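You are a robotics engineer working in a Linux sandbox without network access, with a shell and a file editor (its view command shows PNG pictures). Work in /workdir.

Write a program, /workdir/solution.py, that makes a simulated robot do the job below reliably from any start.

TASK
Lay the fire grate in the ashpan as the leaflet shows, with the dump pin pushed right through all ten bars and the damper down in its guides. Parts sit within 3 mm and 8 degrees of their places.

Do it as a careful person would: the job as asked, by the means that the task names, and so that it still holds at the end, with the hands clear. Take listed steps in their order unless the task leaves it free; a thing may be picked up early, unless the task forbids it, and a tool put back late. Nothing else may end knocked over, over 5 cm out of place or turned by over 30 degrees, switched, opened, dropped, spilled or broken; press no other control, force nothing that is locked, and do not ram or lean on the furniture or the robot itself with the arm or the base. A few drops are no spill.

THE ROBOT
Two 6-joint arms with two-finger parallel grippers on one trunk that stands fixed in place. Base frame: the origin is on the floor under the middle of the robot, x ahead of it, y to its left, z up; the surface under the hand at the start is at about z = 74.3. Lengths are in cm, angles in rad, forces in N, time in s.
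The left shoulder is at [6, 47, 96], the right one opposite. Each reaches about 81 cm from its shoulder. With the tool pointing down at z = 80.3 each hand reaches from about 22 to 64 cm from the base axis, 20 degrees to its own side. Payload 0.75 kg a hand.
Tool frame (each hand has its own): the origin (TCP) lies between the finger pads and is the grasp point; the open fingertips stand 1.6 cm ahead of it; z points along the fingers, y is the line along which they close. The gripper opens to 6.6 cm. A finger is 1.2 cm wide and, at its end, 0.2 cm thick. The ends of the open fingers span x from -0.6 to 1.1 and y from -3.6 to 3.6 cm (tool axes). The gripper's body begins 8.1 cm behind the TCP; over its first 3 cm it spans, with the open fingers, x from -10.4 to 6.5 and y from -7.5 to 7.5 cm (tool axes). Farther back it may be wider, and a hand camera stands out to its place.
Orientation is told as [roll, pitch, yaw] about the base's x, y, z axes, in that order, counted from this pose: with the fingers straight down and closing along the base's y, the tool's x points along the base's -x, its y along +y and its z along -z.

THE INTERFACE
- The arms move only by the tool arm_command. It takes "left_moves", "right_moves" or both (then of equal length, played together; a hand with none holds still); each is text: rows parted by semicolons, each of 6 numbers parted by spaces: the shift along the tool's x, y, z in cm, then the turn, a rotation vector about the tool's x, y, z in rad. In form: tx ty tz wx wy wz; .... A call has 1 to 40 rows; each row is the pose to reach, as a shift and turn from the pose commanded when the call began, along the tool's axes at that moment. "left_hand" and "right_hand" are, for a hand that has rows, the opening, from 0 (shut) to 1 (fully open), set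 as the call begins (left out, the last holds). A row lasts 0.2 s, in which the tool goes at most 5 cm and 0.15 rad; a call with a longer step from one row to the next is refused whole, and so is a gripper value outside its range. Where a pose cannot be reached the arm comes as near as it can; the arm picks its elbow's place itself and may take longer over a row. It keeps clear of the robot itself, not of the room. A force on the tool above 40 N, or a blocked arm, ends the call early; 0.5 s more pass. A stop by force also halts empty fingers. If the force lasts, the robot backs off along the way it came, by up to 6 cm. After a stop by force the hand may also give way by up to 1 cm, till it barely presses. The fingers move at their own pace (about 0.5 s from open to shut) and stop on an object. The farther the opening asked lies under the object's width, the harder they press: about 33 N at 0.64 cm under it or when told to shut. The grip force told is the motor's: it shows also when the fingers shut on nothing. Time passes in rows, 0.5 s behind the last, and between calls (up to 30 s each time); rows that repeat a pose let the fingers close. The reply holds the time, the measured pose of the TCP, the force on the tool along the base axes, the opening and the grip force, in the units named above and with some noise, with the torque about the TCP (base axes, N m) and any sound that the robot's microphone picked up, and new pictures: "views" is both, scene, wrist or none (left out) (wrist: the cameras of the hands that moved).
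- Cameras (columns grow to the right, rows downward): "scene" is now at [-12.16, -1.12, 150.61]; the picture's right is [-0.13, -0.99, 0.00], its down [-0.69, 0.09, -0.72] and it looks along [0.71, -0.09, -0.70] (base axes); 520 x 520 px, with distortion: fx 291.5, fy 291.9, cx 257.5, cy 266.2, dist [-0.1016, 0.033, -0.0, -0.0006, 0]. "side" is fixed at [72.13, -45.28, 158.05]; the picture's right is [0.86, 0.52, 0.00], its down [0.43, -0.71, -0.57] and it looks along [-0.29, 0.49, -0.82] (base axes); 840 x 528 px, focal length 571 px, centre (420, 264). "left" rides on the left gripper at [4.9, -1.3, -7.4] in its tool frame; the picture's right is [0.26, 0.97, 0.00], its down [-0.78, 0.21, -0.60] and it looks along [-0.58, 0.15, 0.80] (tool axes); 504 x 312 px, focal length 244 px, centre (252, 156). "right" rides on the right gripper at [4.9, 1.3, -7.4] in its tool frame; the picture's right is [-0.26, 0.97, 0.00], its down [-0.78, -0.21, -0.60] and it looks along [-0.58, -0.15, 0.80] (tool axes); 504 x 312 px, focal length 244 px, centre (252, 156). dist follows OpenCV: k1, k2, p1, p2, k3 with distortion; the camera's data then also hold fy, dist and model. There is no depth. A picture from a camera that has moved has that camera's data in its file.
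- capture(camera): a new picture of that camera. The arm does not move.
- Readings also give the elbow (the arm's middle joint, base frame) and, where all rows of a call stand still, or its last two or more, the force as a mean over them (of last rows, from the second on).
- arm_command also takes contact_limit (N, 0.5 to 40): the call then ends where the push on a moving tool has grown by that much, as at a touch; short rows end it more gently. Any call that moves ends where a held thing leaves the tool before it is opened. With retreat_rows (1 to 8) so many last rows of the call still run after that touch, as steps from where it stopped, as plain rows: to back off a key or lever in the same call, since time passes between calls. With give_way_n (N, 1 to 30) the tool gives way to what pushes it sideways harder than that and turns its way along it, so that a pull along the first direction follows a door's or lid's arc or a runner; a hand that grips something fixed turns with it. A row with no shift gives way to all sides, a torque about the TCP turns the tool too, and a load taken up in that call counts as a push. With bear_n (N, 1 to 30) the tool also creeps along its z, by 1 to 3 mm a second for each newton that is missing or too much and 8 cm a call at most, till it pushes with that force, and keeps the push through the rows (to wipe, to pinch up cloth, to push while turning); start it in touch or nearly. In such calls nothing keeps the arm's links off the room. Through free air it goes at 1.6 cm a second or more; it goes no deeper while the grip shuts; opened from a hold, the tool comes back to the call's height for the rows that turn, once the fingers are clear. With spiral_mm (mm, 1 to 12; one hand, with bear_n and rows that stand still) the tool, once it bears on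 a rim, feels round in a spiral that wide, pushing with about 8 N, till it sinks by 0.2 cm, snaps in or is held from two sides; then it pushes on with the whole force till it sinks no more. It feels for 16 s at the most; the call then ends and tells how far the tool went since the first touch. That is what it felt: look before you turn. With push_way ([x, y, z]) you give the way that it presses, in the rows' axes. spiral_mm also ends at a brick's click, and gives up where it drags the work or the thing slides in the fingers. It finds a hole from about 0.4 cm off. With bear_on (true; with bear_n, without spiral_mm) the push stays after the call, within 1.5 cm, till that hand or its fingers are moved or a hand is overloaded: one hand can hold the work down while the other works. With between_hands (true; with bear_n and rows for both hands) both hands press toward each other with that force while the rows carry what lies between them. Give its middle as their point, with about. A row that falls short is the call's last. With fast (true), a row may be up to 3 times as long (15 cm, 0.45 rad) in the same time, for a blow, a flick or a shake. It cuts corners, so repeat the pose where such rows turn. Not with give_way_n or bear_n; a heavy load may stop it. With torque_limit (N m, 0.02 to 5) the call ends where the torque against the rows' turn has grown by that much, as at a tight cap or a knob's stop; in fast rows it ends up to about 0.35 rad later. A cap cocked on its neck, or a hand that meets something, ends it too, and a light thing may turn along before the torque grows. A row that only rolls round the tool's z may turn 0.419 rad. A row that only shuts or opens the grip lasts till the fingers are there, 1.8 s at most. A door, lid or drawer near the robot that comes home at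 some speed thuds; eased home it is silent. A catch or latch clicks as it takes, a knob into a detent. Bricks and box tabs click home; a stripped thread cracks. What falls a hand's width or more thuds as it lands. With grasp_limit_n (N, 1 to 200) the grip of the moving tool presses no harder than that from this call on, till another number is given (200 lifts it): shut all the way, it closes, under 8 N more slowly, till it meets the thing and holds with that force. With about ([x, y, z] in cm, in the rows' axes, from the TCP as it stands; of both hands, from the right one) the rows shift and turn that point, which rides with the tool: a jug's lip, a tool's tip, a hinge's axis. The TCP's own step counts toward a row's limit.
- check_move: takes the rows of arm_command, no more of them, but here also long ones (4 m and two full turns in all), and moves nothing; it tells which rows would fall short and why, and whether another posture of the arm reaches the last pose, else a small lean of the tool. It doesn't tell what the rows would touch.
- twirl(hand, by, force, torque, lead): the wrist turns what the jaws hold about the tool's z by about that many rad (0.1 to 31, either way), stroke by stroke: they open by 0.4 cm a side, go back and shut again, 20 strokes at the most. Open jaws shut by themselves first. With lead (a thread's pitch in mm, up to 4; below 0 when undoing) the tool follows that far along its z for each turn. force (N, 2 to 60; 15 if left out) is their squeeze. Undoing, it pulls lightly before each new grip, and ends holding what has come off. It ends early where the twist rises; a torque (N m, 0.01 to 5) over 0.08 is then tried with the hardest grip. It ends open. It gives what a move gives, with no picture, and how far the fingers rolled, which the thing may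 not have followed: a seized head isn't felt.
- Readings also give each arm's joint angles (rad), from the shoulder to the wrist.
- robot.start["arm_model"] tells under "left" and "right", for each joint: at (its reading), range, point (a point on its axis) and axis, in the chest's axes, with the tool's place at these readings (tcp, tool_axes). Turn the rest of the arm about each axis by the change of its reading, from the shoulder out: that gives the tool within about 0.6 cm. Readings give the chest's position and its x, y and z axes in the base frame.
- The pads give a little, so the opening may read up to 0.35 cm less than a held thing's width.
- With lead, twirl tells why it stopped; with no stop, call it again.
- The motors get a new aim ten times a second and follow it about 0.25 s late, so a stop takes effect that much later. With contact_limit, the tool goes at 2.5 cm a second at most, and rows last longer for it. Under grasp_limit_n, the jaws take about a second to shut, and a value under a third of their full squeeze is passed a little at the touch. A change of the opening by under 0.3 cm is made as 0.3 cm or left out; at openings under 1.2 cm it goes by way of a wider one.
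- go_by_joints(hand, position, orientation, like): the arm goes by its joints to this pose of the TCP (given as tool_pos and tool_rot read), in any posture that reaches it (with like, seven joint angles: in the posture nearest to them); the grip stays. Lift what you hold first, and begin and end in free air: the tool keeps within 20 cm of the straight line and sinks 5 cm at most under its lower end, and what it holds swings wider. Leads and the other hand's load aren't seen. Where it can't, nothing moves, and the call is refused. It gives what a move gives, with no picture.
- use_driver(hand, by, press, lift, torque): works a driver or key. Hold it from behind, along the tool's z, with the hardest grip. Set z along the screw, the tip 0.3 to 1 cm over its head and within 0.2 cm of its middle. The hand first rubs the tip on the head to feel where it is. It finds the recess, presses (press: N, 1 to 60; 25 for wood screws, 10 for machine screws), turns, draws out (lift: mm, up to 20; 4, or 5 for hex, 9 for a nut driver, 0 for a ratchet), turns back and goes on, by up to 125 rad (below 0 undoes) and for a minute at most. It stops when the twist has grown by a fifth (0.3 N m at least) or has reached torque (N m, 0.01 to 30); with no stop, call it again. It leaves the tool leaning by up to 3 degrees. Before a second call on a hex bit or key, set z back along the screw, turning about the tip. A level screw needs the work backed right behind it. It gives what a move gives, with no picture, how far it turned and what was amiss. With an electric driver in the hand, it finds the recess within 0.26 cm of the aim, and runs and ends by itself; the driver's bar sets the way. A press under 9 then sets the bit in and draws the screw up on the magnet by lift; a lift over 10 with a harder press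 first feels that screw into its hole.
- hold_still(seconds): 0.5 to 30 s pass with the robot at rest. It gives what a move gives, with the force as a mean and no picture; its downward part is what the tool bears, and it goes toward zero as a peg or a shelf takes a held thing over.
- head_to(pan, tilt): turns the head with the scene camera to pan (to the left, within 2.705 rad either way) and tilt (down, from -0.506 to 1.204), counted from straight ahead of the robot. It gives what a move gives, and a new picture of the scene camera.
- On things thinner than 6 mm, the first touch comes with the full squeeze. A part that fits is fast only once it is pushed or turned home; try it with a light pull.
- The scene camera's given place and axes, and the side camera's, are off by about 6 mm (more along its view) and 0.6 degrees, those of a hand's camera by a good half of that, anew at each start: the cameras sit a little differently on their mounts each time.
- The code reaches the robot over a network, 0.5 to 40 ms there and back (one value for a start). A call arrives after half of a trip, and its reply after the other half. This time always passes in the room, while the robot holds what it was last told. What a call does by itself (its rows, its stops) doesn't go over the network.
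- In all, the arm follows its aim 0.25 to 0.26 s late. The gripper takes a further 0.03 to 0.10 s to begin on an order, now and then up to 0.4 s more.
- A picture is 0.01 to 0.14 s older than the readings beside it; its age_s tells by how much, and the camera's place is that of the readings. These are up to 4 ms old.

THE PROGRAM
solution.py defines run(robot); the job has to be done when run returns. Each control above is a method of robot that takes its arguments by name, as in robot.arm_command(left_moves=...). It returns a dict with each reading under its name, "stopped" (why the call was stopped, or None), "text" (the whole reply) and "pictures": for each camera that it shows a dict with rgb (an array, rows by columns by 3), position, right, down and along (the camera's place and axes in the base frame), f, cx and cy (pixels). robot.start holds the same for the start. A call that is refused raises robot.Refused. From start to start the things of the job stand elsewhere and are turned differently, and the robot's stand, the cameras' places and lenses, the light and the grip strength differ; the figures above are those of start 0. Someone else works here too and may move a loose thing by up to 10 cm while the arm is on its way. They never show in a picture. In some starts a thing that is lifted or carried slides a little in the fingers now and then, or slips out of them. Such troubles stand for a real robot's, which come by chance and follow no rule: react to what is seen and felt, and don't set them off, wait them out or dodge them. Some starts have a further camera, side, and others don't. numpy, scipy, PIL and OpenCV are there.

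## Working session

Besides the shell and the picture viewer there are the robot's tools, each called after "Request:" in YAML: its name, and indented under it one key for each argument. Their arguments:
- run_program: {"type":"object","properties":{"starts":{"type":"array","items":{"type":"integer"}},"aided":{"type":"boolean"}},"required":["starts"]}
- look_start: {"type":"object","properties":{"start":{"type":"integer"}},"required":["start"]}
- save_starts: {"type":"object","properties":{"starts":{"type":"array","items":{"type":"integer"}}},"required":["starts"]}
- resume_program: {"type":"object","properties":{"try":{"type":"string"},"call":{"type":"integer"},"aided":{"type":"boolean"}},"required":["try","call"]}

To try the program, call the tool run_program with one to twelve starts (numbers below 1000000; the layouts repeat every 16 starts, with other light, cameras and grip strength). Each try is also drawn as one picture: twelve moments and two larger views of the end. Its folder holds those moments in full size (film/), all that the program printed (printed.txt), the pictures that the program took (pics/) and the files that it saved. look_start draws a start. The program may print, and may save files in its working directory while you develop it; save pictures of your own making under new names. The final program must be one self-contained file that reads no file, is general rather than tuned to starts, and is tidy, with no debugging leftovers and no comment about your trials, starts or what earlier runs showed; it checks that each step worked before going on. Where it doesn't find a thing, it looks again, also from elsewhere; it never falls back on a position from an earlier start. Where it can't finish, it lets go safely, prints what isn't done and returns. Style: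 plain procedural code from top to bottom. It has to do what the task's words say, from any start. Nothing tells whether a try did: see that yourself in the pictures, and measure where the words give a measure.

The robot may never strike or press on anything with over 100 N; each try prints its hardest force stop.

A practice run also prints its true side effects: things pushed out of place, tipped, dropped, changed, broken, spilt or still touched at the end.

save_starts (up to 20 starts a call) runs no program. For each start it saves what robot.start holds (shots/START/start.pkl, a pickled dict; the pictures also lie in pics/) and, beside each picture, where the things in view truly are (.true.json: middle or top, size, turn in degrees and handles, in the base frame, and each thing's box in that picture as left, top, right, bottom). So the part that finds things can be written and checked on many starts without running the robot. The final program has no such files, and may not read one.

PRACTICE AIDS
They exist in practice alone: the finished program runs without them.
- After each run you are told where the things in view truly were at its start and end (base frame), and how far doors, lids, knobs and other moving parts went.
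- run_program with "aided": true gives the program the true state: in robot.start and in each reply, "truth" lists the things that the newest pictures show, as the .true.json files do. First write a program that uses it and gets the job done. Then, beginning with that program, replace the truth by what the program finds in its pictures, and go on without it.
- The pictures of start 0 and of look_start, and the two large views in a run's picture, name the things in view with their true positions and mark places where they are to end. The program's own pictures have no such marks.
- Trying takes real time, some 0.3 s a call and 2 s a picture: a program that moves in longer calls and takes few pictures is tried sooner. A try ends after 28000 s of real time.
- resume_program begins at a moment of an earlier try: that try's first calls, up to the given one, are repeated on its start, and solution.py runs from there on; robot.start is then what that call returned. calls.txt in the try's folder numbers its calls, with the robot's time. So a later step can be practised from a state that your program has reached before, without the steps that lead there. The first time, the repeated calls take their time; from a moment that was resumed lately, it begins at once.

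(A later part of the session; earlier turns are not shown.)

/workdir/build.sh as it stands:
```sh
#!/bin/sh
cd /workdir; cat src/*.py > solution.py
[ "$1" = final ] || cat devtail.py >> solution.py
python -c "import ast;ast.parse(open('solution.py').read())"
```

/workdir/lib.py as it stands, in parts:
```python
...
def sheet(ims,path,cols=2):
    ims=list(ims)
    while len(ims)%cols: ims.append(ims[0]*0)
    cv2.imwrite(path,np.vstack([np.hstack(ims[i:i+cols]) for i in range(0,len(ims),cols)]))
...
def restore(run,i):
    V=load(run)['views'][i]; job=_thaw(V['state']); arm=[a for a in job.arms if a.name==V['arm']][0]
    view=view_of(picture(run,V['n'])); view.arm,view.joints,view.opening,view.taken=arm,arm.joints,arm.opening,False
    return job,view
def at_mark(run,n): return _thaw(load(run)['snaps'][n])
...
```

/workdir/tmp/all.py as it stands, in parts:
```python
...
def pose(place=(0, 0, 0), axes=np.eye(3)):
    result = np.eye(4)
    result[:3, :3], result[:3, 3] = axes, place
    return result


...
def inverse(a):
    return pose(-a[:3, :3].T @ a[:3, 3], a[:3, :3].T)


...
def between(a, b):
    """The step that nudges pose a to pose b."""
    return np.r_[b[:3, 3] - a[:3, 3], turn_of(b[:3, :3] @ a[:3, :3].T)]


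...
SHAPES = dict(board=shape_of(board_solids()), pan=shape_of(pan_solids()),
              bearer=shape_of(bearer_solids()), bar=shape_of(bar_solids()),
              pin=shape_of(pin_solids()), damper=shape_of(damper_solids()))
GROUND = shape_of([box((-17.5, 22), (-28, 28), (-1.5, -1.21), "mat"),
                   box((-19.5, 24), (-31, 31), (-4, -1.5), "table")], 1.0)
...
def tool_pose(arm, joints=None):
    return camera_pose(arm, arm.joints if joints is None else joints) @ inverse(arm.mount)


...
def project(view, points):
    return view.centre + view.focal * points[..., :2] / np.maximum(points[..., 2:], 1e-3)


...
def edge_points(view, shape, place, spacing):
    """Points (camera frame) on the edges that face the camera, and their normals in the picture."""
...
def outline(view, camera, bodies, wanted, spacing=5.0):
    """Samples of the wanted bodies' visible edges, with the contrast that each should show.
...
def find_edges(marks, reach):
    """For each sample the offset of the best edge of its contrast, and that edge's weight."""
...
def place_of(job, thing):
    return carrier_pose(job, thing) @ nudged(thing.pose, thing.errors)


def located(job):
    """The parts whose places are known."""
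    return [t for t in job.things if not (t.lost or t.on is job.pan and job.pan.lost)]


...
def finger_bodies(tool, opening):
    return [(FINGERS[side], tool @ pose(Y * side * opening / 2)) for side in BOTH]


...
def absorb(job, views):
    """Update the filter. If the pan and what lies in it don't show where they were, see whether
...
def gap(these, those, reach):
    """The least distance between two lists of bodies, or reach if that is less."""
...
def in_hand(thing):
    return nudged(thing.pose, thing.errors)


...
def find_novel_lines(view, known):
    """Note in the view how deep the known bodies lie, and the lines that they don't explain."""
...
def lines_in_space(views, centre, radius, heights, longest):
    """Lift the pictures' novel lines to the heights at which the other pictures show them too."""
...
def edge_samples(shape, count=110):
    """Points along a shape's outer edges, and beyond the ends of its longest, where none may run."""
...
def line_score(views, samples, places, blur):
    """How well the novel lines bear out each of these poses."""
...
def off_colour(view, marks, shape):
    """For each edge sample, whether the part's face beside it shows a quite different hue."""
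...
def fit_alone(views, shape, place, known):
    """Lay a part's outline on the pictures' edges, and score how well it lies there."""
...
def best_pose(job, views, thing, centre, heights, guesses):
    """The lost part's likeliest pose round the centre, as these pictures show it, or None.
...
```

```bash
cd /workdir; ./build.sh; tail -1 solution.py | cut -c1-80; cat sv.py; cat lib.py; cat runs/026_start13/printed.txt | cut -c1-220 | head -40; sed -n 1,200p runs/026_start13/trace.txt | cut -c1-230 | awk '$1>=14 && $1<=48'
```

```text
    pickle.dump(dict(start=robot.start, log=_D.log, views=_D.views, snaps=_D.sna
# dev: sv.py RUN scale cols ids... : overlays of looks (#ids of the trace; cN = raw picture of call N)
import sys,pickle,cv2,numpy as np
D=pickle.load(open(f'runs/{sys.argv[1]}/log.pkl','rb')); scale=float(sys.argv[2]); cols=int(sys.argv[3]); ims=[]
for i in sys.argv[4:]:
    V=dict(n=int(i[1:]),pixels=None) if i[0]=='c' else D['views'][int(i)]
    p=list(D['log'][V['n']]['r']['pictures'].values())[0]
    im=cv2.resize(cv2.imdecode(p['rgb'],1)[...,::-1],None,fx=scale,fy=scale,interpolation=cv2.INTER_CUBIC)
    if V['pixels'] is not None:
        for q,m in zip(V['pixels'],V['met']): cv2.circle(im,tuple(int(round(v)) for v in ((q+0.5)*scale-0.5)*4),4,(0,255,0) if m else (0,0,255),-1,cv2.LINE_AA,2)
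    im=np.ascontiguousarray(im[::-1,::-1]); cv2.putText(im,i,(5,16),0,0.5,(0,255,255),1); ims.append(im)
while len(ims)%cols: ims.append(ims[0]*0)
cv2.imwrite('tmp/m.png',np.vstack([np.hstack(ims[i:i+cols]) for i in range(0,len(ims),cols)]))
# dev: load the sources as one namespace
import glob,pickle,sys,time
_src=''.join(open(f).read() for f in sorted(glob.glob('/workdir/src/*.py')))
open('/workdir/tmp/all.py','w').write(_src)
exec(compile(_src,'/workdir/tmp/all.py','exec'))
np.set_printoptions(precision=3,suppress=True,linewidth=200)
BOARD={0:(46,0),1:(46,0),2:(46,-5),3:(51,-5),4:(56,5),5:(46,0),6:(46,-5),7:(46,5),8:(46,-5),9:(46,0),10:(46,-5),11:(51,-5),12:(46,5),13:(46,0),14:(46,0),15:(46,5)}
def overlay(view,scale=2):
    im=cv2.resize(view.rgb[...,::-1],None,fx=scale,fy=scale,interpolation=cv2.INTER_CUBIC)
    if hasattr(view,'marks'):
        for p,m in zip(view.marks.pixels,view.met):
            cv2.circle(im,tuple(int(round(v)) for v in ((p+0.5)*scale-0.5)*4),5,(0,255,0) if m else (0,0,255),-1,cv2.LINE_AA,2)
    return np.ascontiguousarray(im[::-1,::-1])
def sheet(ims,path,cols=2):
    ims=list(ims)
    while len(ims)%cols: ims.append(ims[0]*0)
    cv2.imwrite(path,np.vstack([np.hstack(ims[i:i+cols]) for i in range(0,len(ims),cols)]))
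_t=open('/workdir/devtail.py').read(); exec(_t[_t.index('def _freeze'):_t.index('def _stack')])
_C={}
def load(run):
    if run not in _C: _C.clear(); _C[run]=pickle.load(open(f'/workdir/runs/{run}/log.pkl','rb'))
    return _C[run]
def picture(run,n):
    p=list(load(run)['log'][n]['r']['pictures'].values())[0]; return dict(p,rgb=cv2.imdecode(p['rgb'],1))
def restore(run,i):
    V=load(run)['views'][i]; job=_thaw(V['state']); arm=[a for a in job.arms if a.name==V['arm']][0]
    view=view_of(picture(run,V['n'])); view.arm,view.joints,view.opening,view.taken=arm,arm.joints,arm.opening,False
    return job,view
def at_mark(run,n): return _thaw(load(run)['snaps'][n])
def scores(job): return ' '.join('%s%s:%d/%d'%('!' if t.share<SEEN else '',t.name.split()[1],t.share*100,t.shown) for t in job.things if t.shown>=20)
def restore_all(run,ids):
    job=_thaw(load(run)['views'][ids[0]]['state']); views=[]
    for i in ids:
        V=load(run)['views'][i]; arm=[a for a in job.arms if a.name==V['arm']][0]
        view=view_of(picture(run,V['n'])); view.arm,view.joints,view.opening,view.taken=arm,arm.joints,arm.opening,False; views.append(view)
    return job,views
def truth_off(run,n,t,p):
    D=load(run)
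    if D['kit'] is None: return None
    T=D['log'][n]['r'].get('truth',[])+D['log'][n-1]['r'].get('truth',[])
    name={'bar':'fire bar','bearer':'notched bearer','pin':'dump pin','damper':'damper','pan':'ashpan'}[t.kind]
    c=apply(p,t.shape.middle if t.kind in('pan','damper') else np.zeros(3))
    C=[np.array(x['centre'])-D['kit']-c for x in T if x['name']==name]
    return min(C,key=np.linalg.norm).round(2) if C and D['kit'] is not None else None
_say = lambda *a: None
bearer 2 False 2.9 ll 
search bearer 2 False [12.292 13.581 10.818  0.004  0.006 -0.004] [(0, 130, 1.0), (0, 187, 1.0), (0, 128, 1.0), (0, 218, 1.0)]
STRESS bearer 2 carry/travel/go_to [11.982 13.594 12.871]
set down bearer 2
search bearer 2 False [11.982 13.594 12.871 -0.    -0.003 -0.022] [(0, 8, 1.0), (0, 489, -1.19), (0, 511, -1.19), (0, 522, -0.99)]
STRESS bearer 1 lay/lift/glide [ 12.758 -13.581   6.203]
bearer 1 False 2.3 rr 
search bearer 1 True [ 12.583 -13.666   1.86   -0.011   0.004   3.14 ] [(425, 1478, -0.07), (425, 1479, -0.07), (0, 614, 1.0), (0, 292, -1.04)]
no plan bearer
search bearer 2 False [11.982 13.594 12.871 -0.    -0.003 -0.022] [(0, 9, 1.0), (0, 528, -0.96), (0, 535, -0.91), (0, 462, -1.24)]
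no plan bearer
search bearer 2 False [11.982 13.594 12.871 -0.    -0.003 -0.022] [(0, 8, 1.0), (0, 442, -1.24), (0, 141, -0.85), (0, 543, -1.15)]
no plan bearer
search bearer 2 False [11.982 13.594 12.871 -0.    -0.003 -0.022] [(0, 8, 1.0), (0, 451, -1.25), (0, 187, -1.25), (0, 436, -0.87)]
no plan bearer
Not done, still to be put in: bearer x 1, bar x 10, pin x 1, damper x 1
14 r set_up/survey LOOK 6 #0  [-0.28 -0.03  0.09] 0:77/144 1:100/56 3:100/20 4:100/30 5:100/21 6:96/33 13:95/41 14:70/72
14 r set_up/survey LOOK 8 #1  [ 0.06 -0.16 -0.08] 0:89/131 3:100/88 4:95/107 5:95/97 6:91/24 11:100/24 12:57/26 13:100/21 14:92/81
14 r set_up/survey LOOK 10 #2  [ 0.05 -0.06  0.03] 0:86/301 1:89/37 2:70/71 3:98/83 4:92/75 5:94/51 13:100/31
14 r set_up/survey LOOK 12 #3  [-0.01 -0.03 -0.  ] 0:84/152 1:96/127 3:97/68 4:97/47 5:98/51 6:100/53 7:98/51
14 r set_up/survey LOOK 14 #4  [-0.05  0.   -0.03] 0:80/150 1:86/86 2:75/24 3:97/49 4:98/53 5:98/55 6:98/60 7:97/68 14:96/31
14 r set_up/survey LOOK 6 #5  [-0.   -0.02  0.04] 0:74/131 1:98/58 3:100/20 4:100/30 6:96/33 13:97/41 14:75/82
14 r set_up/survey LOOK 8 #6  [-0.02  0.02 -0.05] 0:89/125 3:100/74 4:95/88 5:98/72 6:73/23 11:100/24 12:57/26 13:100/21 14:92/81
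14 r set_up/survey LOOK 10 #7  [0.04 0.   0.03] 0:85/291 1:89/37 2:70/71 3:100/63 4:91/74 5:92/51 13:93/33
14 r set_up/survey LOOK 12 #8  [-0.01 -0.02 -0.01] 0:84/152 1:95/123 3:97/68 4:100/47 5:98/51 6:100/54 7:97/41
14 r set_up/survey LOOK 14 #9  [-0.03  0.   -0.03] 0:78/152 1:85/85 2:75/24 3:95/49 4:98/51 5:98/55 6:97/48 7:100/51 14:96/31
14 r set_up/survey LOOK 6 #10  [-0.   -0.02  0.03] 0:76/130 1:96/56 3:100/20 4:100/30 6:96/33 13:97/41 14:78/83
14 r set_up/survey LOOK 8 #11  [-0.02  0.02 -0.05] 0:89/127 3:100/74 4:95/85 5:98/72 6:78/23 11:100/24 12:57/26 13:100/21 14:92/81
14 r set_up/survey LOOK 10 #12  [0.03 0.02 0.04] 0:85/290 1:91/37 2:71/71 3:100/63 4:100/56 5:90/51 13:93/33
14 r set_up/survey LOOK 12 #13  [-0.01 -0.01 -0.02] 0:84/152 1:96/117 3:97/68 4:100/47 5:98/51 6:100/43 7:97/41
14 r set_up/survey LOOK 14 #14  [-0.02 -0.   -0.03] 0:79/151 1:82/78 2:79/24 3:95/49 4:98/51 5:98/55 6:97/48 7:100/51 14:96/32
14 right 0:0.84/850 1:0.92/288 2:0.74/118 3:0.99/274 4:0.98/269 5:0.97/248 6:0.95/147 7:0.99/107 8:0.90/10 9:0.86/7 10:0.96/28 11:0.92/50 12:0.70/57 13:0.97/95 14:0.87/196
15 r set_up/park/go_to 12 tip [-19.87 -39.79  25.27] miss [ 0.37  0.04 -0.25] [-4 22 -8  1 -3 -6] o 6.6 t 34.1 
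16 l look_at/travel/go_to 14 tip [-17.34  14.74  16.54] miss [ 0.1  -0.15  0.13] [ -3   2  -8   7   2 -10] o 6.6 t 37.9 
18 l look_at/travel/go_to 16 tip [-9.4  18.23 12.21] miss [-0.22  0.05 -0.13] [ 3 -5 12 -1 -9  7] o 6.6 t 42.1 
20 l look_at/travel/go_to 8 tip [-2.55 12.98 13.22] miss [ 0.01 -0.08  0.15] [ 0  0 -4  4  5 -2] o 6.6 t 44.8 
22 l look_at/travel/go_to 11 tip [-3.18 15.67 11.93] miss [ 0.06  0.09 -0.  ] [ 1  2 -2 -7  5 -2] o 6.6 t 48.1 
24 l look_at/travel/go_to 8 tip [-8.2  25.62 11.65] miss [-0.09  0.14 -0.4 ] [-2  9  2  1  0  3] o 6.6 t 50.8 
25 l set_up/survey LOOK 17 #15  [-0.54 -0.43  0.1 ] 0:85/189 2:98/52 9:100/28 10:96/25 11:100/33 13:76/90 14:76/30
25 l set_up/survey LOOK 19 #16  [0.08 0.13 0.  ] 0:92/149 2:89/29 6:100/24 7:53/26 8:97/72 9:97/79 10:97/96 11:78/28 13:97/45
25 l set_up/survey LOOK 21 #17  [-0.    0.04  0.  ] 0:90/305 1:86/60 2:87/70 8:100/65 9:96/75 10:84/51 14:87/33
25 l set_up/survey LOOK 23 #18  [-0.01 -0.    0.  ] 0:88/219 2:97/107 8:92/71 9:89/49 10:100/48 11:98/54 12:97/39
25 l set_up/survey LOOK 25 #19  [-0.05 -0.   -0.01] 0:86/148 2:89/73 8:100/47 9:100/49 10:93/65 11:100/65 12:100/59 13:95/45
25 l set_up/survey LOOK 17 #20  [ 0.    0.02 -0.01] 0:84/190 2:98/53 9:100/29 10:100/23 11:100/33 13:90/90 14:76/30
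25 l set_up/survey LOOK 19 #21  [-0.   -0.03  0.01] 0:92/154 2:90/30 6:100/24 7:50/26 8:97/72 9:97/79 10:97/96 11:82/28 13:97/46
25 l set_up/survey LOOK 21 #22  [-0.02  0.02  0.03] 0:90/307 1:85/61 2:88/69 8:100/65 9:96/57 10:88/51 14:84/33
25 l set_up/survey LOOK 23 #23  [0.01 0.01 0.01] 0:88/218 2:98/108 8:95/71 9:91/48 10:100/47 11:98/54 12:97/39
25 l set_up/survey LOOK 25 #24  [-0.03 -0.   -0.01] 0:86/147 2:89/73 8:100/47 9:100/49 10:94/67 11:100/65 12:100/59 13:95/45
25 l set_up/survey LOOK 17 #25  [ 0.    0.01 -0.01] 0:85/190 2:98/53 9:100/29 10:100/23 11:96/33 12:100/21 13:88/90 14:76/30
25 l set_up/survey LOOK 19 #26  [-0.   -0.02  0.01] 0:92/151 2:90/30 6:100/24 7:50/26 8:97/72 9:97/79 10:97/96 11:82/28 13:97/46
25 l set_up/survey LOOK 21 #27  [-0.01  0.01  0.02] 0:90/304 1:86/61 2:89/69 8:100/65 9:94/57 10:93/33 14:87/33
25 l set_up/survey LOOK 23 #28  [0.01 0.01 0.01] 0:88/218 2:97/108 8:94/69 9:82/46 10:100/47 11:98/54 12:97/39
25 l set_up/survey LOOK 25 #29  [-0.02  0.   -0.01] 0:86/145 2:89/73 8:100/47 9:100/49 10:94/67 11:100/65 12:100/62 13:93/44
25 left 0:0.89/1008 1:0.89/88 2:0.93/333 3:0.90/10 4:1.00/13 5:0.93/29 6:0.96/48 7:0.58/43 8:0.98/270 9:0.95/260 10:0.97/266 11:0.96/180 12:0.99/122 13:0.92/180 14:0.82/80
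26 l set_up/park/go_to 12 tip [-19.47  39.88  25.17] miss [ 0.18 -0.06 -0.26] [-2 16 -3  2 -2  0] o 6.6 t 57.9 
26 MARK stock cpu 10
27 l grasp/travel/go_to 20 tip [12.5  16.94  3.5 ] miss [-0.02 -0.28  0.51] [ 4 -7 -2  1  3  3] o 2.2 t 63.6 
28 l lay/grasp/spot LOOK 28 #30  [0.04 0.04 0.  ] 2:73/202 8:100/64 9:100/61 10:100/49
29 l lay/grasp/glide 3 tip [12.59 15.79  2.74] miss [-0.09  0.07 -0.11] [-1  0  4  3  0 -3] o 2.2 t 65.5 
30 l lay/grasp/spot LOOK 30 #31  [ 0.   -0.    0.02] 2:74/223 8:100/58 9:100/51 10:96/27
31 l lay/grasp/glide 3 tip [12.48 15.1   1.42] miss [0.03 0.05 0.01] [-2  2 -2  3  3 -2] o 2.2 t 67.4 
32 l assemble/lay/grasp open 0 -> 0.56 force 29.2
33 l lay/lift/glide 7 tip [12.33 15.21  4.88] miss [ 0.15 -0.2   0.55] [  2 -14  11   3 -15  -6] o 0.56 t 71.3 
34 l lift/holding/spot LOOK 34 #32  [ 0.   -0.    0.01] 0:89/94 !2:13/203 8:100/69 9:98/54
34       held bearer 2 at [12.344 13.698  5.368  0.009  0.015 -0.001] change [0. 0. 0. 0. 0. 0.] 
34 l lift/holding/spot LOOK 34 #33  [ 0.   -0.    0.01] 0:89/94 !2:22/165 8:100/68 9:98/54
34       held bearer 2 at [12.344 13.698  5.369  0.009  0.015 -0.001] change [0. 0. 0. 0. 0. 0.] 
35 l take_stock/free_arm/glide 11 tip [12.14 15.22  9.65] miss [ 0.19 -0.01  0.24] [ -1   4 -15  -3   6   6] o 0.56 t 75.5 
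35 MARK search bearer 2 cpu 12
37 r look_at/travel/go_to 21 tip [ 6.45 -0.38 17.16] miss [-0.04  0.08  0.18] [ 1 -2 -2  3  1 -3] o 6.6 t 81.7 
38 r take_stock/search/views_round LOOK 38 #34  [ 0.04 -0.04 -0.04] 0:92/27 9:100/27 10:100/42 11:100/52 12:100/48
38       held bearer 2 at [12.262 13.611 10.533  0.005  0.01  -0.004] change [0. 0. 0. 0. 0. 0.] 
39 r look_at/travel/go_to 12 tip [-0.35  8.02 20.03] miss [ 0.19 -0.05 -0.05] [ -2   6 -10  -1   6  -6] o 6.6 t 85.3 
40 r take_stock/search/views_round LOOK 40 #35  [-0.01  0.02 -0.02] 0:90/132 1:83/65
40       held bearer 2 at [12.271 13.571 10.715  0.005  0.007 -0.005] change [0. 0. 0. 0. 0. 0.] 
41 r look_at/travel/go_to 3 tip [ 1.71  5.1  20.59] miss [ 0.05 -0.13 -0.62] [-2  6  5 -1 -2  5] o 6.6 t 87.0 
42 r take_stock/search/views_round LOOK 42 #36  [-0.    0.   -0.01] 0:100/86 1:87/24
42       held bearer 2 at [12.292 13.581 10.818  0.004  0.006 -0.004] change [0. 0. 0. 0. 0. 0.] 
45 STRESS bearer 2
45 MARK stock cpu 19
45 l carry/travel/go_to 8 tip [12.02 15.1  12.37] miss [-2.52 -3.59 -6.77] [  78   27  179   30 -224  -19] o 0.0 t 98.2 ('STOP', [])
46 l take_stock/free_arm/glide 10 tip [12.08 15.02 18.2 ] miss [-0.06  0.08 -0.83] [ -1   4  20   1 -12  -6] o 0.0 t 104.9 
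46 MARK search bearer 2 cpu 23
48 l look_at/travel/go_to 28 tip [ 5.14 12.95 17.17] miss [-0.01  0.   -0.06] [ 0  0  3  1 -2  4] o 6.56 t 112.9 
```

```bash
cd /workdir; python sv.py 026_start13 1.5 2 31 32 33 34 35 36
```

```text
(no output)
```

View /workdir/tmp/m.png

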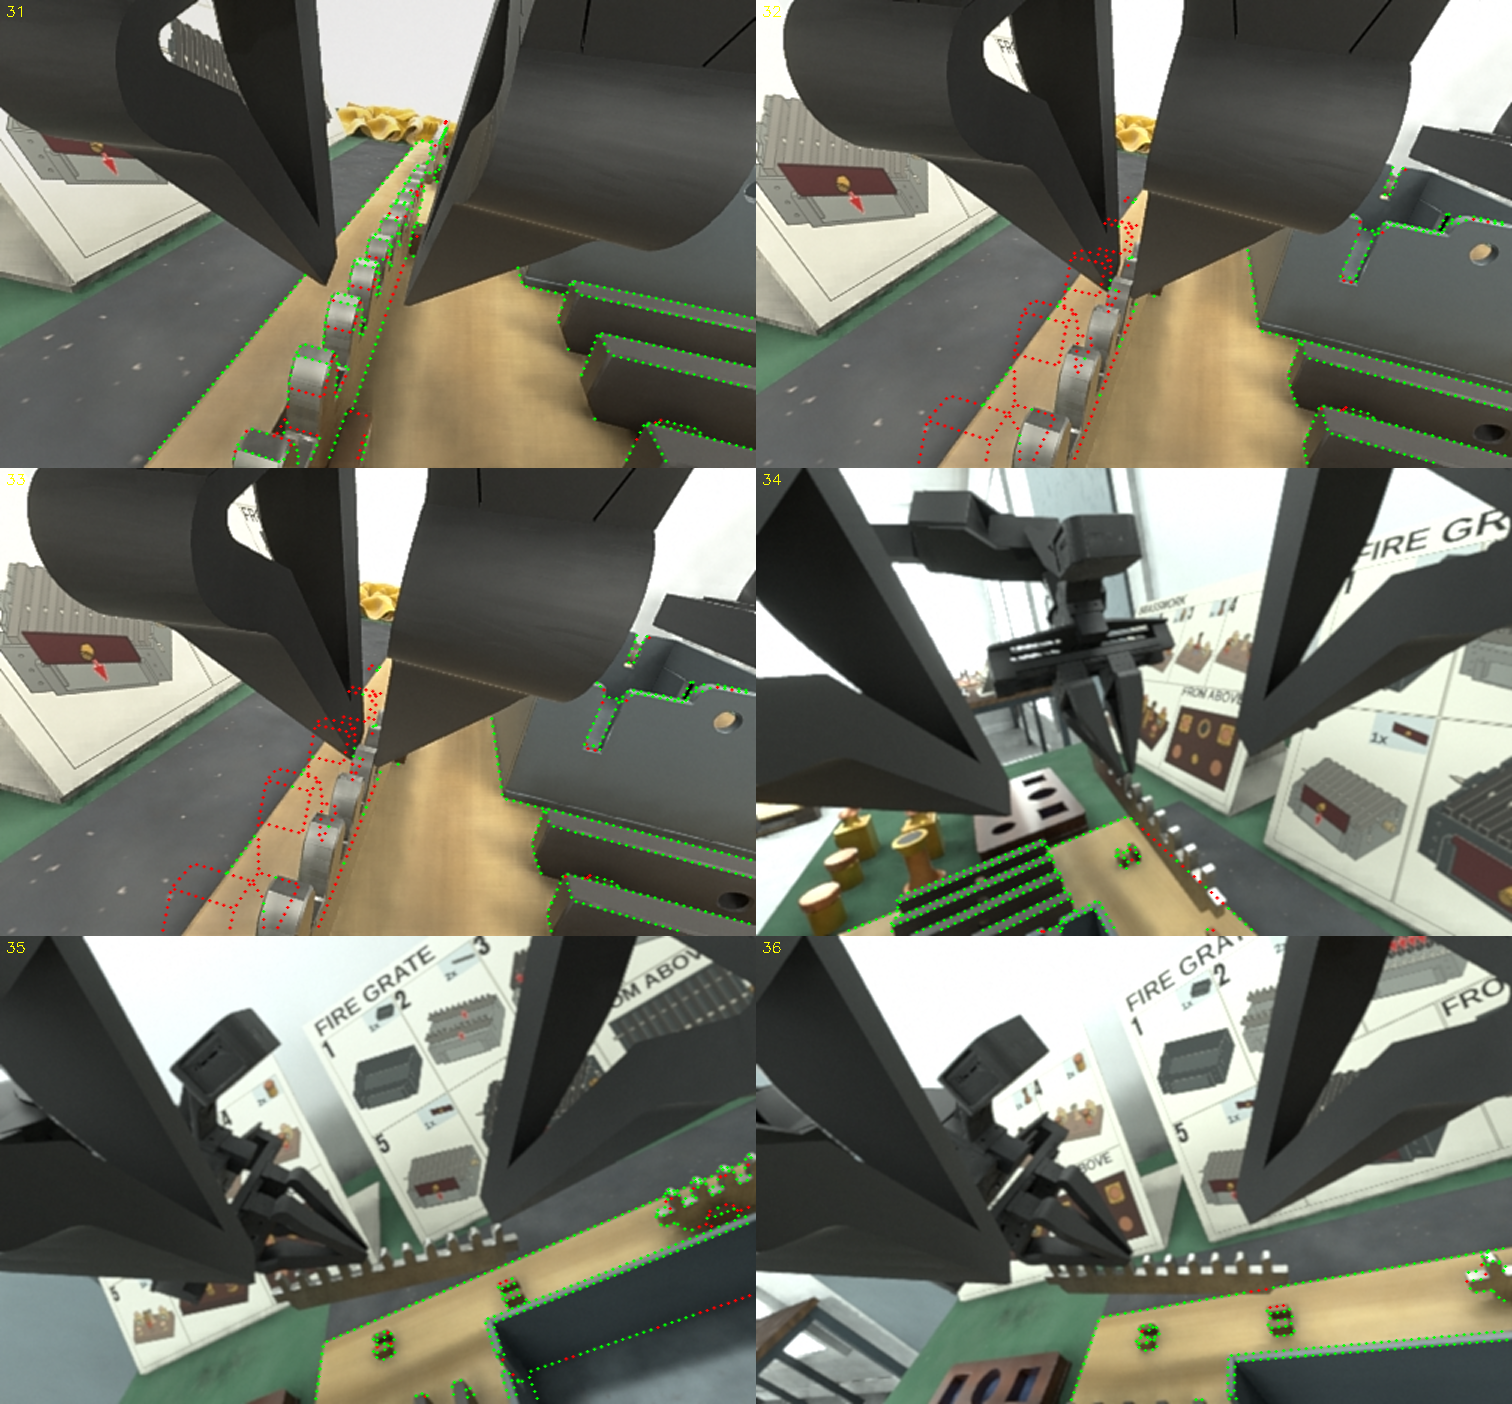

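```bash
cd /workdir; cat v1.py; cat w5.py; cat > y1.py <<'E'
exec(open('lib.py').read())
run='026_start13'
job=at_mark(run,35); thing=job.things[2]
views=[]
for i in (34,35,36):
    j,v=restore(run,i); absorb(j,[v]); views.append(v)
job=j; thing=job.things[2]
last=place_of(job,thing); print(between(np.eye(4),last), thing.on.name)
centre=last[:3,3]; heights=centre[2]+np.array([-8,8])
fit=best_pose(job,views,thing,centre,heights,[last])
for f in job.fits: print(between(np.eye(4),f.place), round(f.score), f.shown, f.gap)
known = [(SHAPES["board"], np.eye(4)), (GROUND, np.eye(4))] + [(t.shape, place_of(job, t)) for t in located(job)]
for dz in (0,-0.5,-1,-1.5,-2,-2.5):
  for dy in (-1,0,1,2):
    f=fit_alone(views,thing.shape,pose((0,dy,dz))@last,known); print(dz,dy,between(np.eye(4),f.place), round(f.score), f.shown, gap([(thing.shape,f.place)],finger_bodies(tool_pose(thing.on),thing.on.opening),1.0))
E
python y1.py
```

```text
from lib import *
run,n=sys.argv[1],int(sys.argv[2]); job=at_mark(run,n); thing=job.things[int(sys.argv[3])]; seat=SEATS[thing.kind][0]
print(between(np.eye(4),place_of(job,thing)), thing.lost, thing.on and thing.on.name)
picks=pick_choices(job,thing,GRIPS[thing.kind]); print(len(picks),'picks')
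ok=[p for p in picks if pick_crowding(job,thing,p)<np.inf]; print(len(ok),'uncrowded')
for p in sorted(ok,key=lambda p:p.cost+p.crowding)[:40]: print(p.arm.name,round(p.cost,1),round(p.crowding,1),'w',p.grip.width,'head',p.grip.tool[:3,2],'close',p.grip.tool[:3,1],'tip',apply(p.grip.tool,TIP), len(put_choices(job,thing.kind,seat,p.arm,p.grip)))
puts=[cheapest(put_choices(job,thing.kind,seat,arm,grip),lambda put:put_crowding(job,thing,seat,put)) for arm,grip in product(job.arms,GRIPS[thing.kind])]
puts=[p for p in puts if p]; print(len(puts),'puts')
for p in sorted(puts,key=lambda p:p.cost)[:70]: print(p.arm.name,round(p.cost,1),'w',p.grip.width,'head',p.grip.tool[:3,2],'close',p.grip.tool[:3,1],'tip',apply(p.grip.tool,TIP),p.release[2,3])
from lib import *
run=sys.argv[1]
for a in sys.argv[2:]:
    ids=list(map(int,a.split(',')))
    job,views=restore_all(run,ids); t0=time.time(); absorb(job,views)
    print(ids,scores(job),between(np.eye(4),place_of(job,job.pan)),round(time.time()-t0,1))
[12.292 13.581 10.818  0.004  0.006 -0.004] left
[12.248 13.555 10.858 -0.017 -0.005 -0.008] -101 450 -0.05686997233397739
[18.529  4.974  4.656  0.177  2.263 -0.565] 0 145 1.0
[28.41   4.504 12.106  1.889 -0.632  1.418] 0 123 1.0
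[28.368  6.42  12.178 -1.684 -0.771 -1.202] 0 158 1.0
[30.334  6.25  11.458  1.149  1.239 -1.717] 0 122 1.0
[21.9    7.558 14.573  1.595 -0.757  1.117] 0 113 1.0
[25.596  6.242 13.213 -0.731 -1.16  -0.477] 0 103 1.0
[25.617  6.145 13.226  1.927 -0.585  1.375] 0 129 1.0
[25.617  6.145 13.226  0.538  1.771 -0.823] 0 129 1.0
[25.619  6.177 13.216 -1.46   0.931  2.065] 0 134 1.0
[28.318  4.674 12.106 -0.762 -1.21  -0.527] 0 166 1.0
[28.318  4.674 12.106 -1.501  0.945  1.981] 0 166 1.0
[28.377  4.355 12.144  0.58   1.705 -0.831] 0 134 1.0
0 -1 [12.291 12.659 10.894  0.013 -0.007 -0.001] -111 457 -0.02508732453230894
0 0 [12.248 13.555 10.858 -0.017 -0.005 -0.008] -101 450 -0.05686997233397739
0 1 [12.264 14.499 10.853 -0.011 -0.011 -0.002] -105 448 -0.04771799730219317
0 2 [12.352 15.512 10.707 -0.021 -0.05  -0.008] -107 437 -0.09806346629940688
-0.5 -1 [12.377 12.598 10.136 -0.007 -0.04  -0.011] -129 490 -0.1349690319545513
-0.5 0 [12.119 13.483 10.366  0.004 -0.011  0.007] -110 482 -0.20901084907683126
-0.5 1 [12.405 14.629 10.167 -0.01   0.005 -0.005] -113 479 -0.1328753164539235
-0.5 2 [12.343 15.481 10.195 -0.017 -0.023 -0.019] -109 461 -0.07062510817596346
-1 -1 [12.147 12.495  9.915 -0.009  0.008  0.003] -129 512 -0.17556370341317257
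-1 0 [12.248 13.656  9.907  0.006  0.025 -0.001] -109 498 -0.061758557411144194
-1 1 [12.322 14.648  9.885 -0.006  0.022 -0.018] -115 491 -0.06587946855349702
-1 2 [12.248 15.462  9.933 -0.01   0.017 -0.026] -100 475 -0.06821010725273333
-1.5 -1 [12.227 12.568  9.349  0.001 -0.032  0.004] -147 541 -0.10403543769865131
-1.5 0 [12.399 13.788  9.282  0.011  0.001 -0.004] -129 515 -0.13151649582734934
-1.5 1 [12.367 14.58   9.283 -0.01  -0.029 -0.026] -126 518 -0.055311113427269354
-1.5 2 [12.455 15.681  9.275 -0.005  0.012 -0.018] -114 493 -0.18615944047426763
-2 -1 [12.299 12.404  8.777  0.012 -0.051 -0.005] -146 579 -0.06552464979197786
-2 0 [12.268 13.509  8.842 -0.01  -0.048 -0.033] -141 562 -0.05847545625337677
-2 1 [12.216 14.51   8.91  -0.009 -0.053 -0.039] -119 550 -0.09842219693127352
-2 2 [12.401 15.647  8.731  0.015 -0.043 -0.01 ] -123 543 -0.06590568568201388
-2.5 -1 [12.341 12.51   8.334  0.022 -0.012 -0.014] -152 608 -0.05343991033730963
-2.5 0 [12.277 13.529  8.372 -0.006 -0.058 -0.037] -153 600 -0.053118036338015706
-2.5 1 [12.397 14.662  8.345  0.005 -0.02  -0.037] -138 573 0.19726571644593016
-2.5 2 [12.394 15.705  8.288  0.026 -0.001 -0.022] -114 567 -0.07938574518332842
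```

```bash
cd /workdir; cat > y2.py <<'E'
exec(open('lib.py').read())
run='026_start13'
views=[]
for i in (34,35,36):
    j,v=restore(run,i); absorb(j,[v]); views.append(v)
job=j; thing=job.things[2]
last=place_of(job,thing); print(between(np.eye(4),last), thing.on.name, between(np.eye(4),in_hand(thing)), tool_pose(thing.on))
known = [(SHAPES["board"], np.eye(4)), (GROUND, np.eye(4))] + [(t.shape, place_of(job, t)) for t in located(job)]
ims=[]
for v in views:
    find_novel_lines(v,known)
    s=3
    im=cv2.resize(v.rgb[...,::-1],None,fx=s,fy=s,interpolation=cv2.INTER_CUBIC)
    m=outline(v,v.camera,[(thing.shape,last)]+known+v.robot,[0],3.0)
    for q in m.pixels: cv2.circle(im,tuple(int(round(x)) for x in ((q+0.5)*s-0.5)*4),4,(0,0,255),-1,cv2.LINE_AA,2)
    for b in v.robot[2:4]:
        pts,_=edge_points(v,b[0],inverse(v.camera)@b[1],3.0)
        for q in project(v,pts): cv2.circle(im,tuple(int(round(x)) for x in ((q+0.5)*s-0.5)*4),4,(255,255,0),-1,cv2.LINE_AA,2)
    for l in v.lines: cv2.line(im,*[tuple(int(x*s) for x in p) for p in l],(0,255,255),1)
    ims.append(np.ascontiguousarray(im[::-1,::-1])[350:900,200:1300])
sheet(ims,'tmp/m.png',1)
E
python y2.py
```

```text
[12.292 13.581 10.818  0.004  0.006 -0.004] left [-1.271 -0.     1.928 -1.925 -1.925  0.519] [[ 0.001  1.    -0.008 12.308]
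 [ 0.867 -0.004 -0.499 15.645]
 [-0.499 -0.006 -0.867 11.855]
 [ 0.     0.     0.     1.   ]]
```

View /workdir/tmp/m.png

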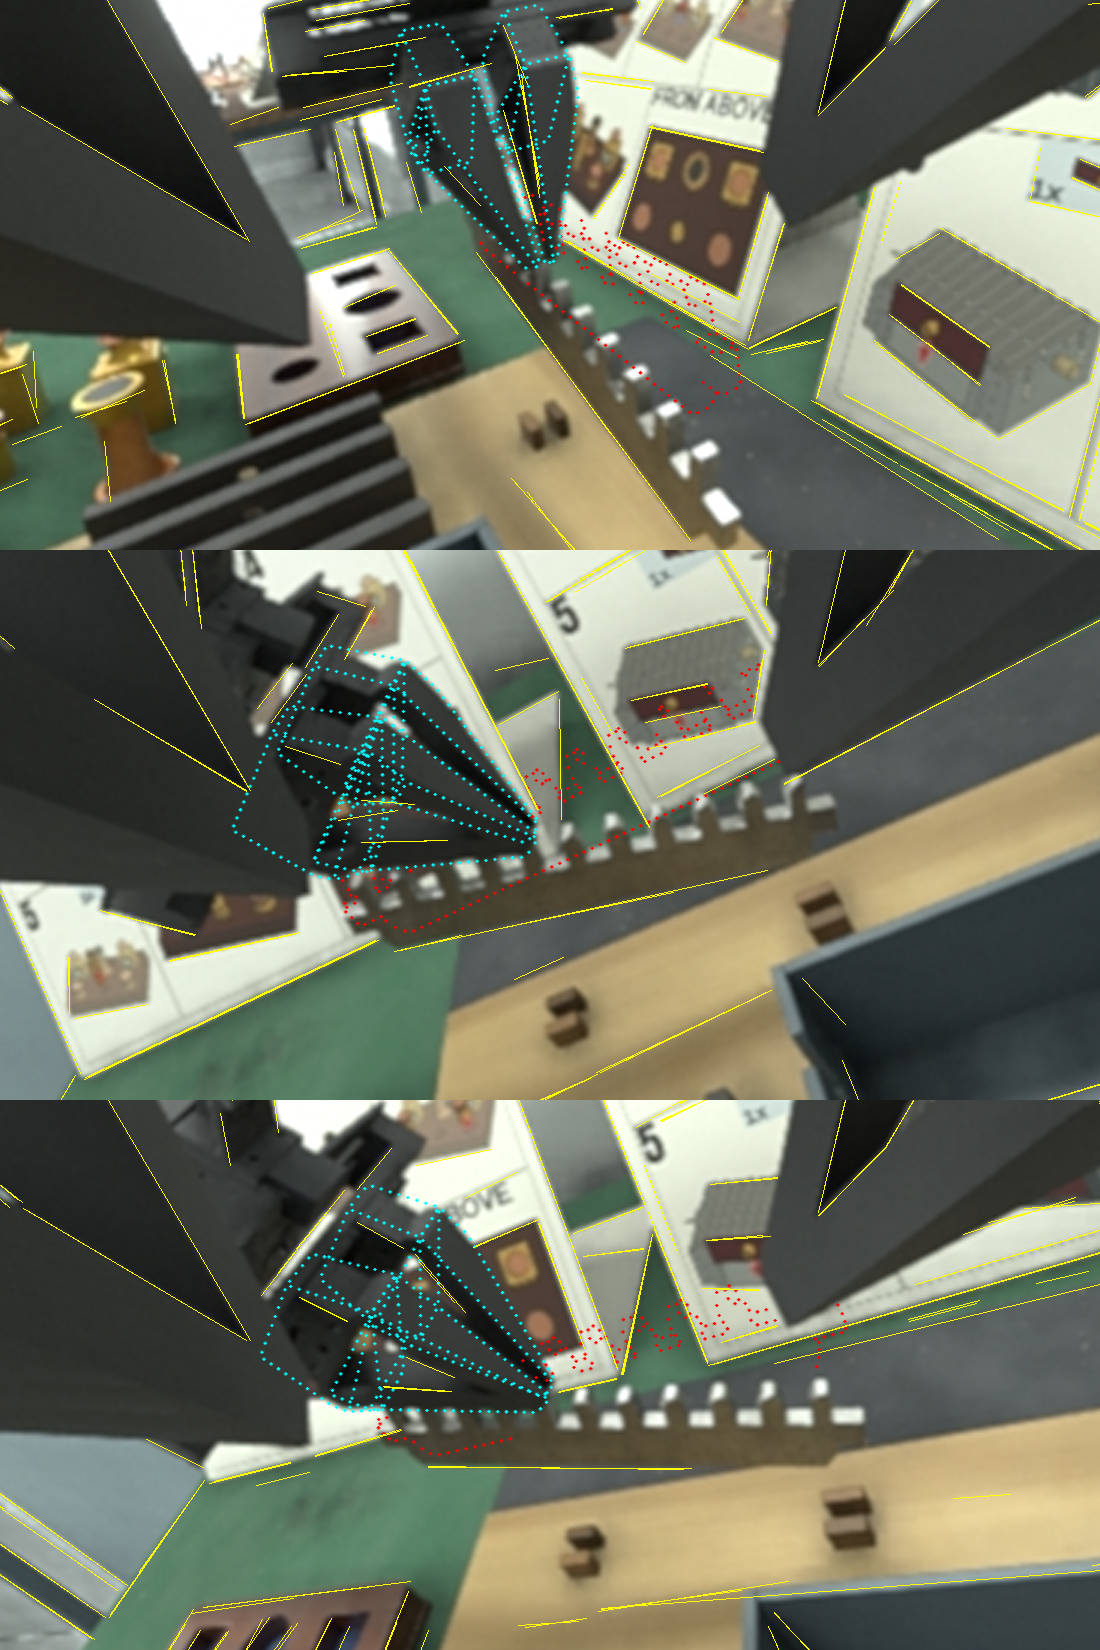

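```bash
cd /workdir; awk '$1>=46 && $1<=75' runs/026_start13/trace.txt | cut -c1-200 | grep -E "LOOK|MARK"; cat u4.py
```

```text
46 MARK search bearer 2 cpu 23
49 l take_stock/search/views_round LOOK 49 #37  [-0.   -0.02  0.01] 0:77/86 1:87/39 8:100/31 9:87/48 10:98/73 11:100/89 12:100/70
52 l take_stock/search/views_round LOOK 52 #38  [ 0.02 -0.02 -0.02] 0:90/219 5:95/20 6:96/27 7:75/24 8:100/42 9:100/28 12:95/45
54 l take_stock/search/views_round LOOK 54 #39  [0.02 0.   0.01] 0:89/134 8:100/42 9:97/35 10:100/25
57 l take_stock/search/views_round LOOK 57 #40  [-0.03  0.02 -0.03] 0:94/259 9:100/28 10:100/39 11:91/48 12:100/50
59 l take_stock/search/views_round LOOK 59 #41  [ 0.02 -0.01  0.01] 9:90/30 10:97/67 11:96/93 12:100/76
62 l take_stock/search/views_round LOOK 62 #42  [0.   0.   0.02] 0:92/136 8:100/37 9:100/34 10:100/31 11:100/31 12:100/27
64 l take_stock/search/views_round LOOK 64 #43  [0.01 0.01 0.03] 0:95/46 1:86/44 8:100/25 9:100/43 10:97/77 11:98/82 12:98/63
67 l take_stock/search/views_round LOOK 67 #44  [ 0.02  0.01 -0.02] 0:85/54 8:96/55 9:100/65 10:93/64 11:100/43 13:100/69
69 r take_stock/search/views_round LOOK 69 #45  [ 0.03 -0.02  0.02] 0:94/232 1:76/52 3:75/49 10:96/26 11:100/28 12:100/27
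72 r take_stock/search/views_round LOOK 72 #46  [-0.03 -0.02  0.01] 0:84/308 1:76/122
74 r take_stock/search/views_round LOOK 74 #47  [ 0.01  0.   -0.02] 0:88/272 1:91/149
from lib import *
run=sys.argv[1]; ims=[]
for a in sys.argv[2:]:
    ids=list(map(int,a.split(',')))
    for seed in range(3):
        job,views=restore_all(run,ids); job.dice=np.random.default_rng(seed)
        H={t.name:in_hand(t) for t in job.things if t.on in job.arms}; t0=time.time()
        absorb(job,views)
        print(ids,scores(job),[v.taken for v in views],round(time.time()-t0,2))
        for t in job.things:
            if t.name in H: print('    ',between(np.eye(4),place_of(job,t)),between(H[t.name],in_hand(t)))
    ims+=[overlay(v,1.6) for v in views]
sheet(ims,'tmp/m.png',2)
```

```bash
cd /workdir; python sv.py 026_start13 1.5 2 37 38 39 40
```

```text
(no output)
```

View /workdir/tmp/m.png

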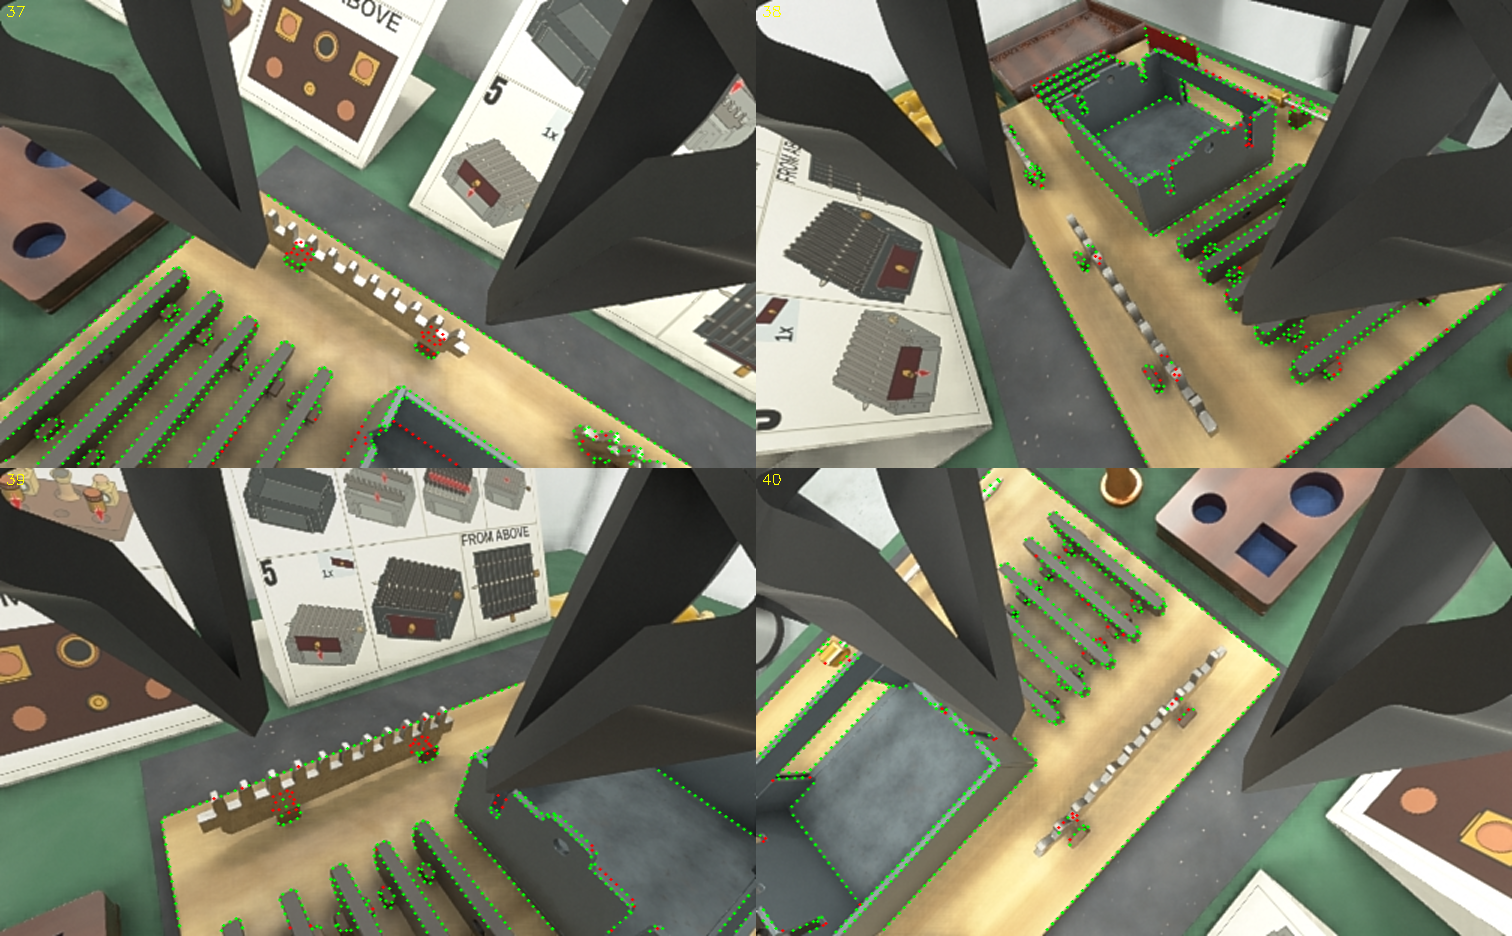

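```bash
cd /workdir; cat > y3.py <<'E'
exec(open('lib.py').read())
run='026_start13'
views=[]
for i in (37,38,39,40):
    j,v=restore(run,i); absorb(j,[v]); views.append(v)
job=j; thing=job.things[2]
last=place_of(job,thing)
centre=last[:3,3]*(1,1,0)+2*Z
fit=best_pose(job,views,thing,centre,(-2,10),[last])
for f in job.fits: print(between(np.eye(4),f.place), round(f.score), f.shown, f.gap)
known = [(SHAPES["board"], np.eye(4)), (GROUND, np.eye(4))] + [(t.shape, place_of(job, t)) for t in located(job)]
lines = lines_in_space(views, centre, 16, (-2,10), 2 * thing.shape.half.max())
for a,b in lines: print(a,b)
T=pose((12.0,15.1,3.05))
f=fit_alone(views,thing.shape,T,known); print('true',between(np.eye(4),f.place), round(f.score), f.shown, gap([(thing.shape,f.place)],known,1.0))
samples=edge_samples(thing.shape)
print('line score true',line_score(views,samples,np.array([f.place]),1.5), 'others',line_score(views,samples,np.array([g.place for g in job.fits]),1.5))
ims=[]
for v in views:
    s=2
    im=cv2.resize(v.rgb[...,::-1],None,fx=s,fy=s,interpolation=cv2.INTER_CUBIC)
    m=outline(v,v.camera,[(thing.shape,f.place)]+known+v.robot,[0],3.0)
    off,found=find_edges(m,2)
    for q,o,fo in zip(m.pixels,off,found): cv2.circle(im,tuple(int(round(x)) for x in ((q+0.5)*s-0.5)*4),4,(0,255,0) if fo>0 and abs(o)<1 else (0,0,255),-1,cv2.LINE_AA,2)
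    print(len(m.pixels), off_colour(v,m,thing.shape).sum(), np.mean((found>0)&(abs(off)<1)))
    for l in v.lines: cv2.line(im,*[tuple(int(x*s) for x in p) for p in l],(255,0,255),1)
    ims.append(np.ascontiguousarray(im[::-1,::-1]))
sheet(ims,'tmp/m.png',2)
E
python y3.py
```

```text
[12.096 13.579 12.879  0.003 -0.034 -0.024] 0 1260 1.0
[26.149  4.593 -3.777 -0.076  2.838  0.025] 5 221 0.719796269702901
[25.632  5.521 -2.553 -0.037  2.778 -0.001] 10 211 0.5538972933690296
[13.687 15.983 -1.283  0.017  2.057  0.021] 0 0 -1.1251119743635805
[23.218 -0.883  1.041  0.065 -0.777  0.045] -30 261 0.7267637906096454
[24.359  6.508 -1.503  3.034 -0.004  0.551] -31 278 -0.02347974908599254
[34.225 15.181 -0.809 -0.125  0.138  1.634] -29 214 0.6869188987291857
[25.368  5.633 -2.392  0.611 -0.007 -3.074] -41 293 0.470400130765974
[25.368  5.633 -2.392 -0.004 -0.392  0.008] -41 293 0.4704001363030217
[25.506  5.526 -2.505  3.062  0.012  0.536] 9 248 0.5633059455734575
[25.961  5.113 -2.999  0.577  0.056 -3.024] -29 244 0.4110304964775011
[25.961  5.113 -2.999  0.037 -0.377  0.063] -29 244 0.41103049360762967
[26.136  4.613 -3.77  -3.094 -0.077 -0.431] 4 224 0.7744064814002243
[22.929 14.174  0.4  ] [ -0.437 -17.11    0.9  ]
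[24.419 14.94  -1.1  ] [  0.497 -10.473   0.   ]
[30.551 15.244  9.4  ] [ -5.997  -0.325 -10.2  ]
[24.741 14.456 -1.7  ] [ -0.853 -19.932   4.2  ]
[24.912 14.004 -0.5  ] [4.969 0.527 9.6  ]
[12.161  8.477  0.7  ] [ 0.139  9.881 -0.3  ]
[24.85  14.618 -2.   ] [ -1.109 -19.835   4.8  ]
[12.185  8.463  0.4  ] [ 0.075 10.019 -0.3  ]
[29.78  14.493  9.4  ] [-4.949 -0.483 -9.3  ]
[24.882 13.57  -0.2  ] [ 0.289 -8.807  0.3  ]
[12.067 17.768 -0.2  ] [ 0.086 -9.173  0.   ]
[23.779 -2.796  1.3  ] [-0.523 12.051  0.3  ]
[24.183  9.002 -0.5  ] [-0.183  5.498 -0.3  ]
[28.798 15.112  6.1  ] [-4.071 -0.108 -5.7  ]
[23.634  0.254  3.4  ] [-2.839 13.198  5.1  ]
[20.85  31.851  4.9  ] [  0.289 -11.334  -0.3  ]
[16.573 22.783 -1.4  ] [ 0.081 -9.516 -0.3  ]
[24.415  0.528 -0.5  ] [-0.273  7.778  0.   ]
[25.448  7.14   1.   ] [1.087 6.71  1.5  ]
[17.424 33.013  5.5  ] [  5.39  -11.634  -4.5  ]
[17.814 33.197  5.2  ] [  4.694 -11.8    -3.9  ]
[17.802 33.194  5.2  ] [  4.328 -11.775  -3.6  ]
[9.658 4.553 0.1  ] [-0.298 -6.556  0.6  ]
[23.191 14.669  0.1  ] [-0.046 -6.376  0.3  ]
[24.632 14.147  0.1  ] [2.282 0.085 3.9  ]
[22.71  -1.636  3.4  ] [-1.177  7.476  2.7  ]
[9.687 4.663 0.4  ] [-0.546 -9.004  0.   ]
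[16.121 17.274  6.1  ] [ -1.889 -19.927   2.4  ]
[24.733 14.109 -0.2  ] [2.473 0.053 3.6  ]
[18.024 22.801  7.   ] [-0.41   9.426  0.3  ]
[29.962 15.087 -1.4  ] [-5.305 -0.176 -0.   ]
[26.145  4.159  4.   ] [-4.869  3.848  5.7  ]
[20.556 31.433  5.2  ] [-0.291 -8.552  0.3  ]
[25.574  8.059  1.3  ] [1.143 4.853 0.6  ]
[16.489 23.241 -0.2  ] [ 0.117 -6.932 -1.2  ]
[24.979  4.091 -2.   ] [-0.062  7.076  0.   ]
[16.562 16.243 -0.8  ] [-0.092 -6.5    0.6  ]
[17.611 29.169  7.3  ] [  0.009 -10.742   0.   ]
[26.721  8.117  2.2  ] [0.014 4.586 1.5  ]
[22.31  19.396  6.7  ] [ 7.645  1.71  -0.9  ]
true [12.028 15.075  3.113 -0.002 -0.012  0.004] 285 891 0.11614168728124152
line score true [-21.77] others [-78.51   47.542  19.106  14.494  23.255   3.069  11.853  -2.453  -3.969  12.213  -2.163  -3.748  40.206]
206 0 0.8543689320388349
187 0 0.6631016042780749
292 0 0.8938356164383562
206 0 0.8009708737864077
```

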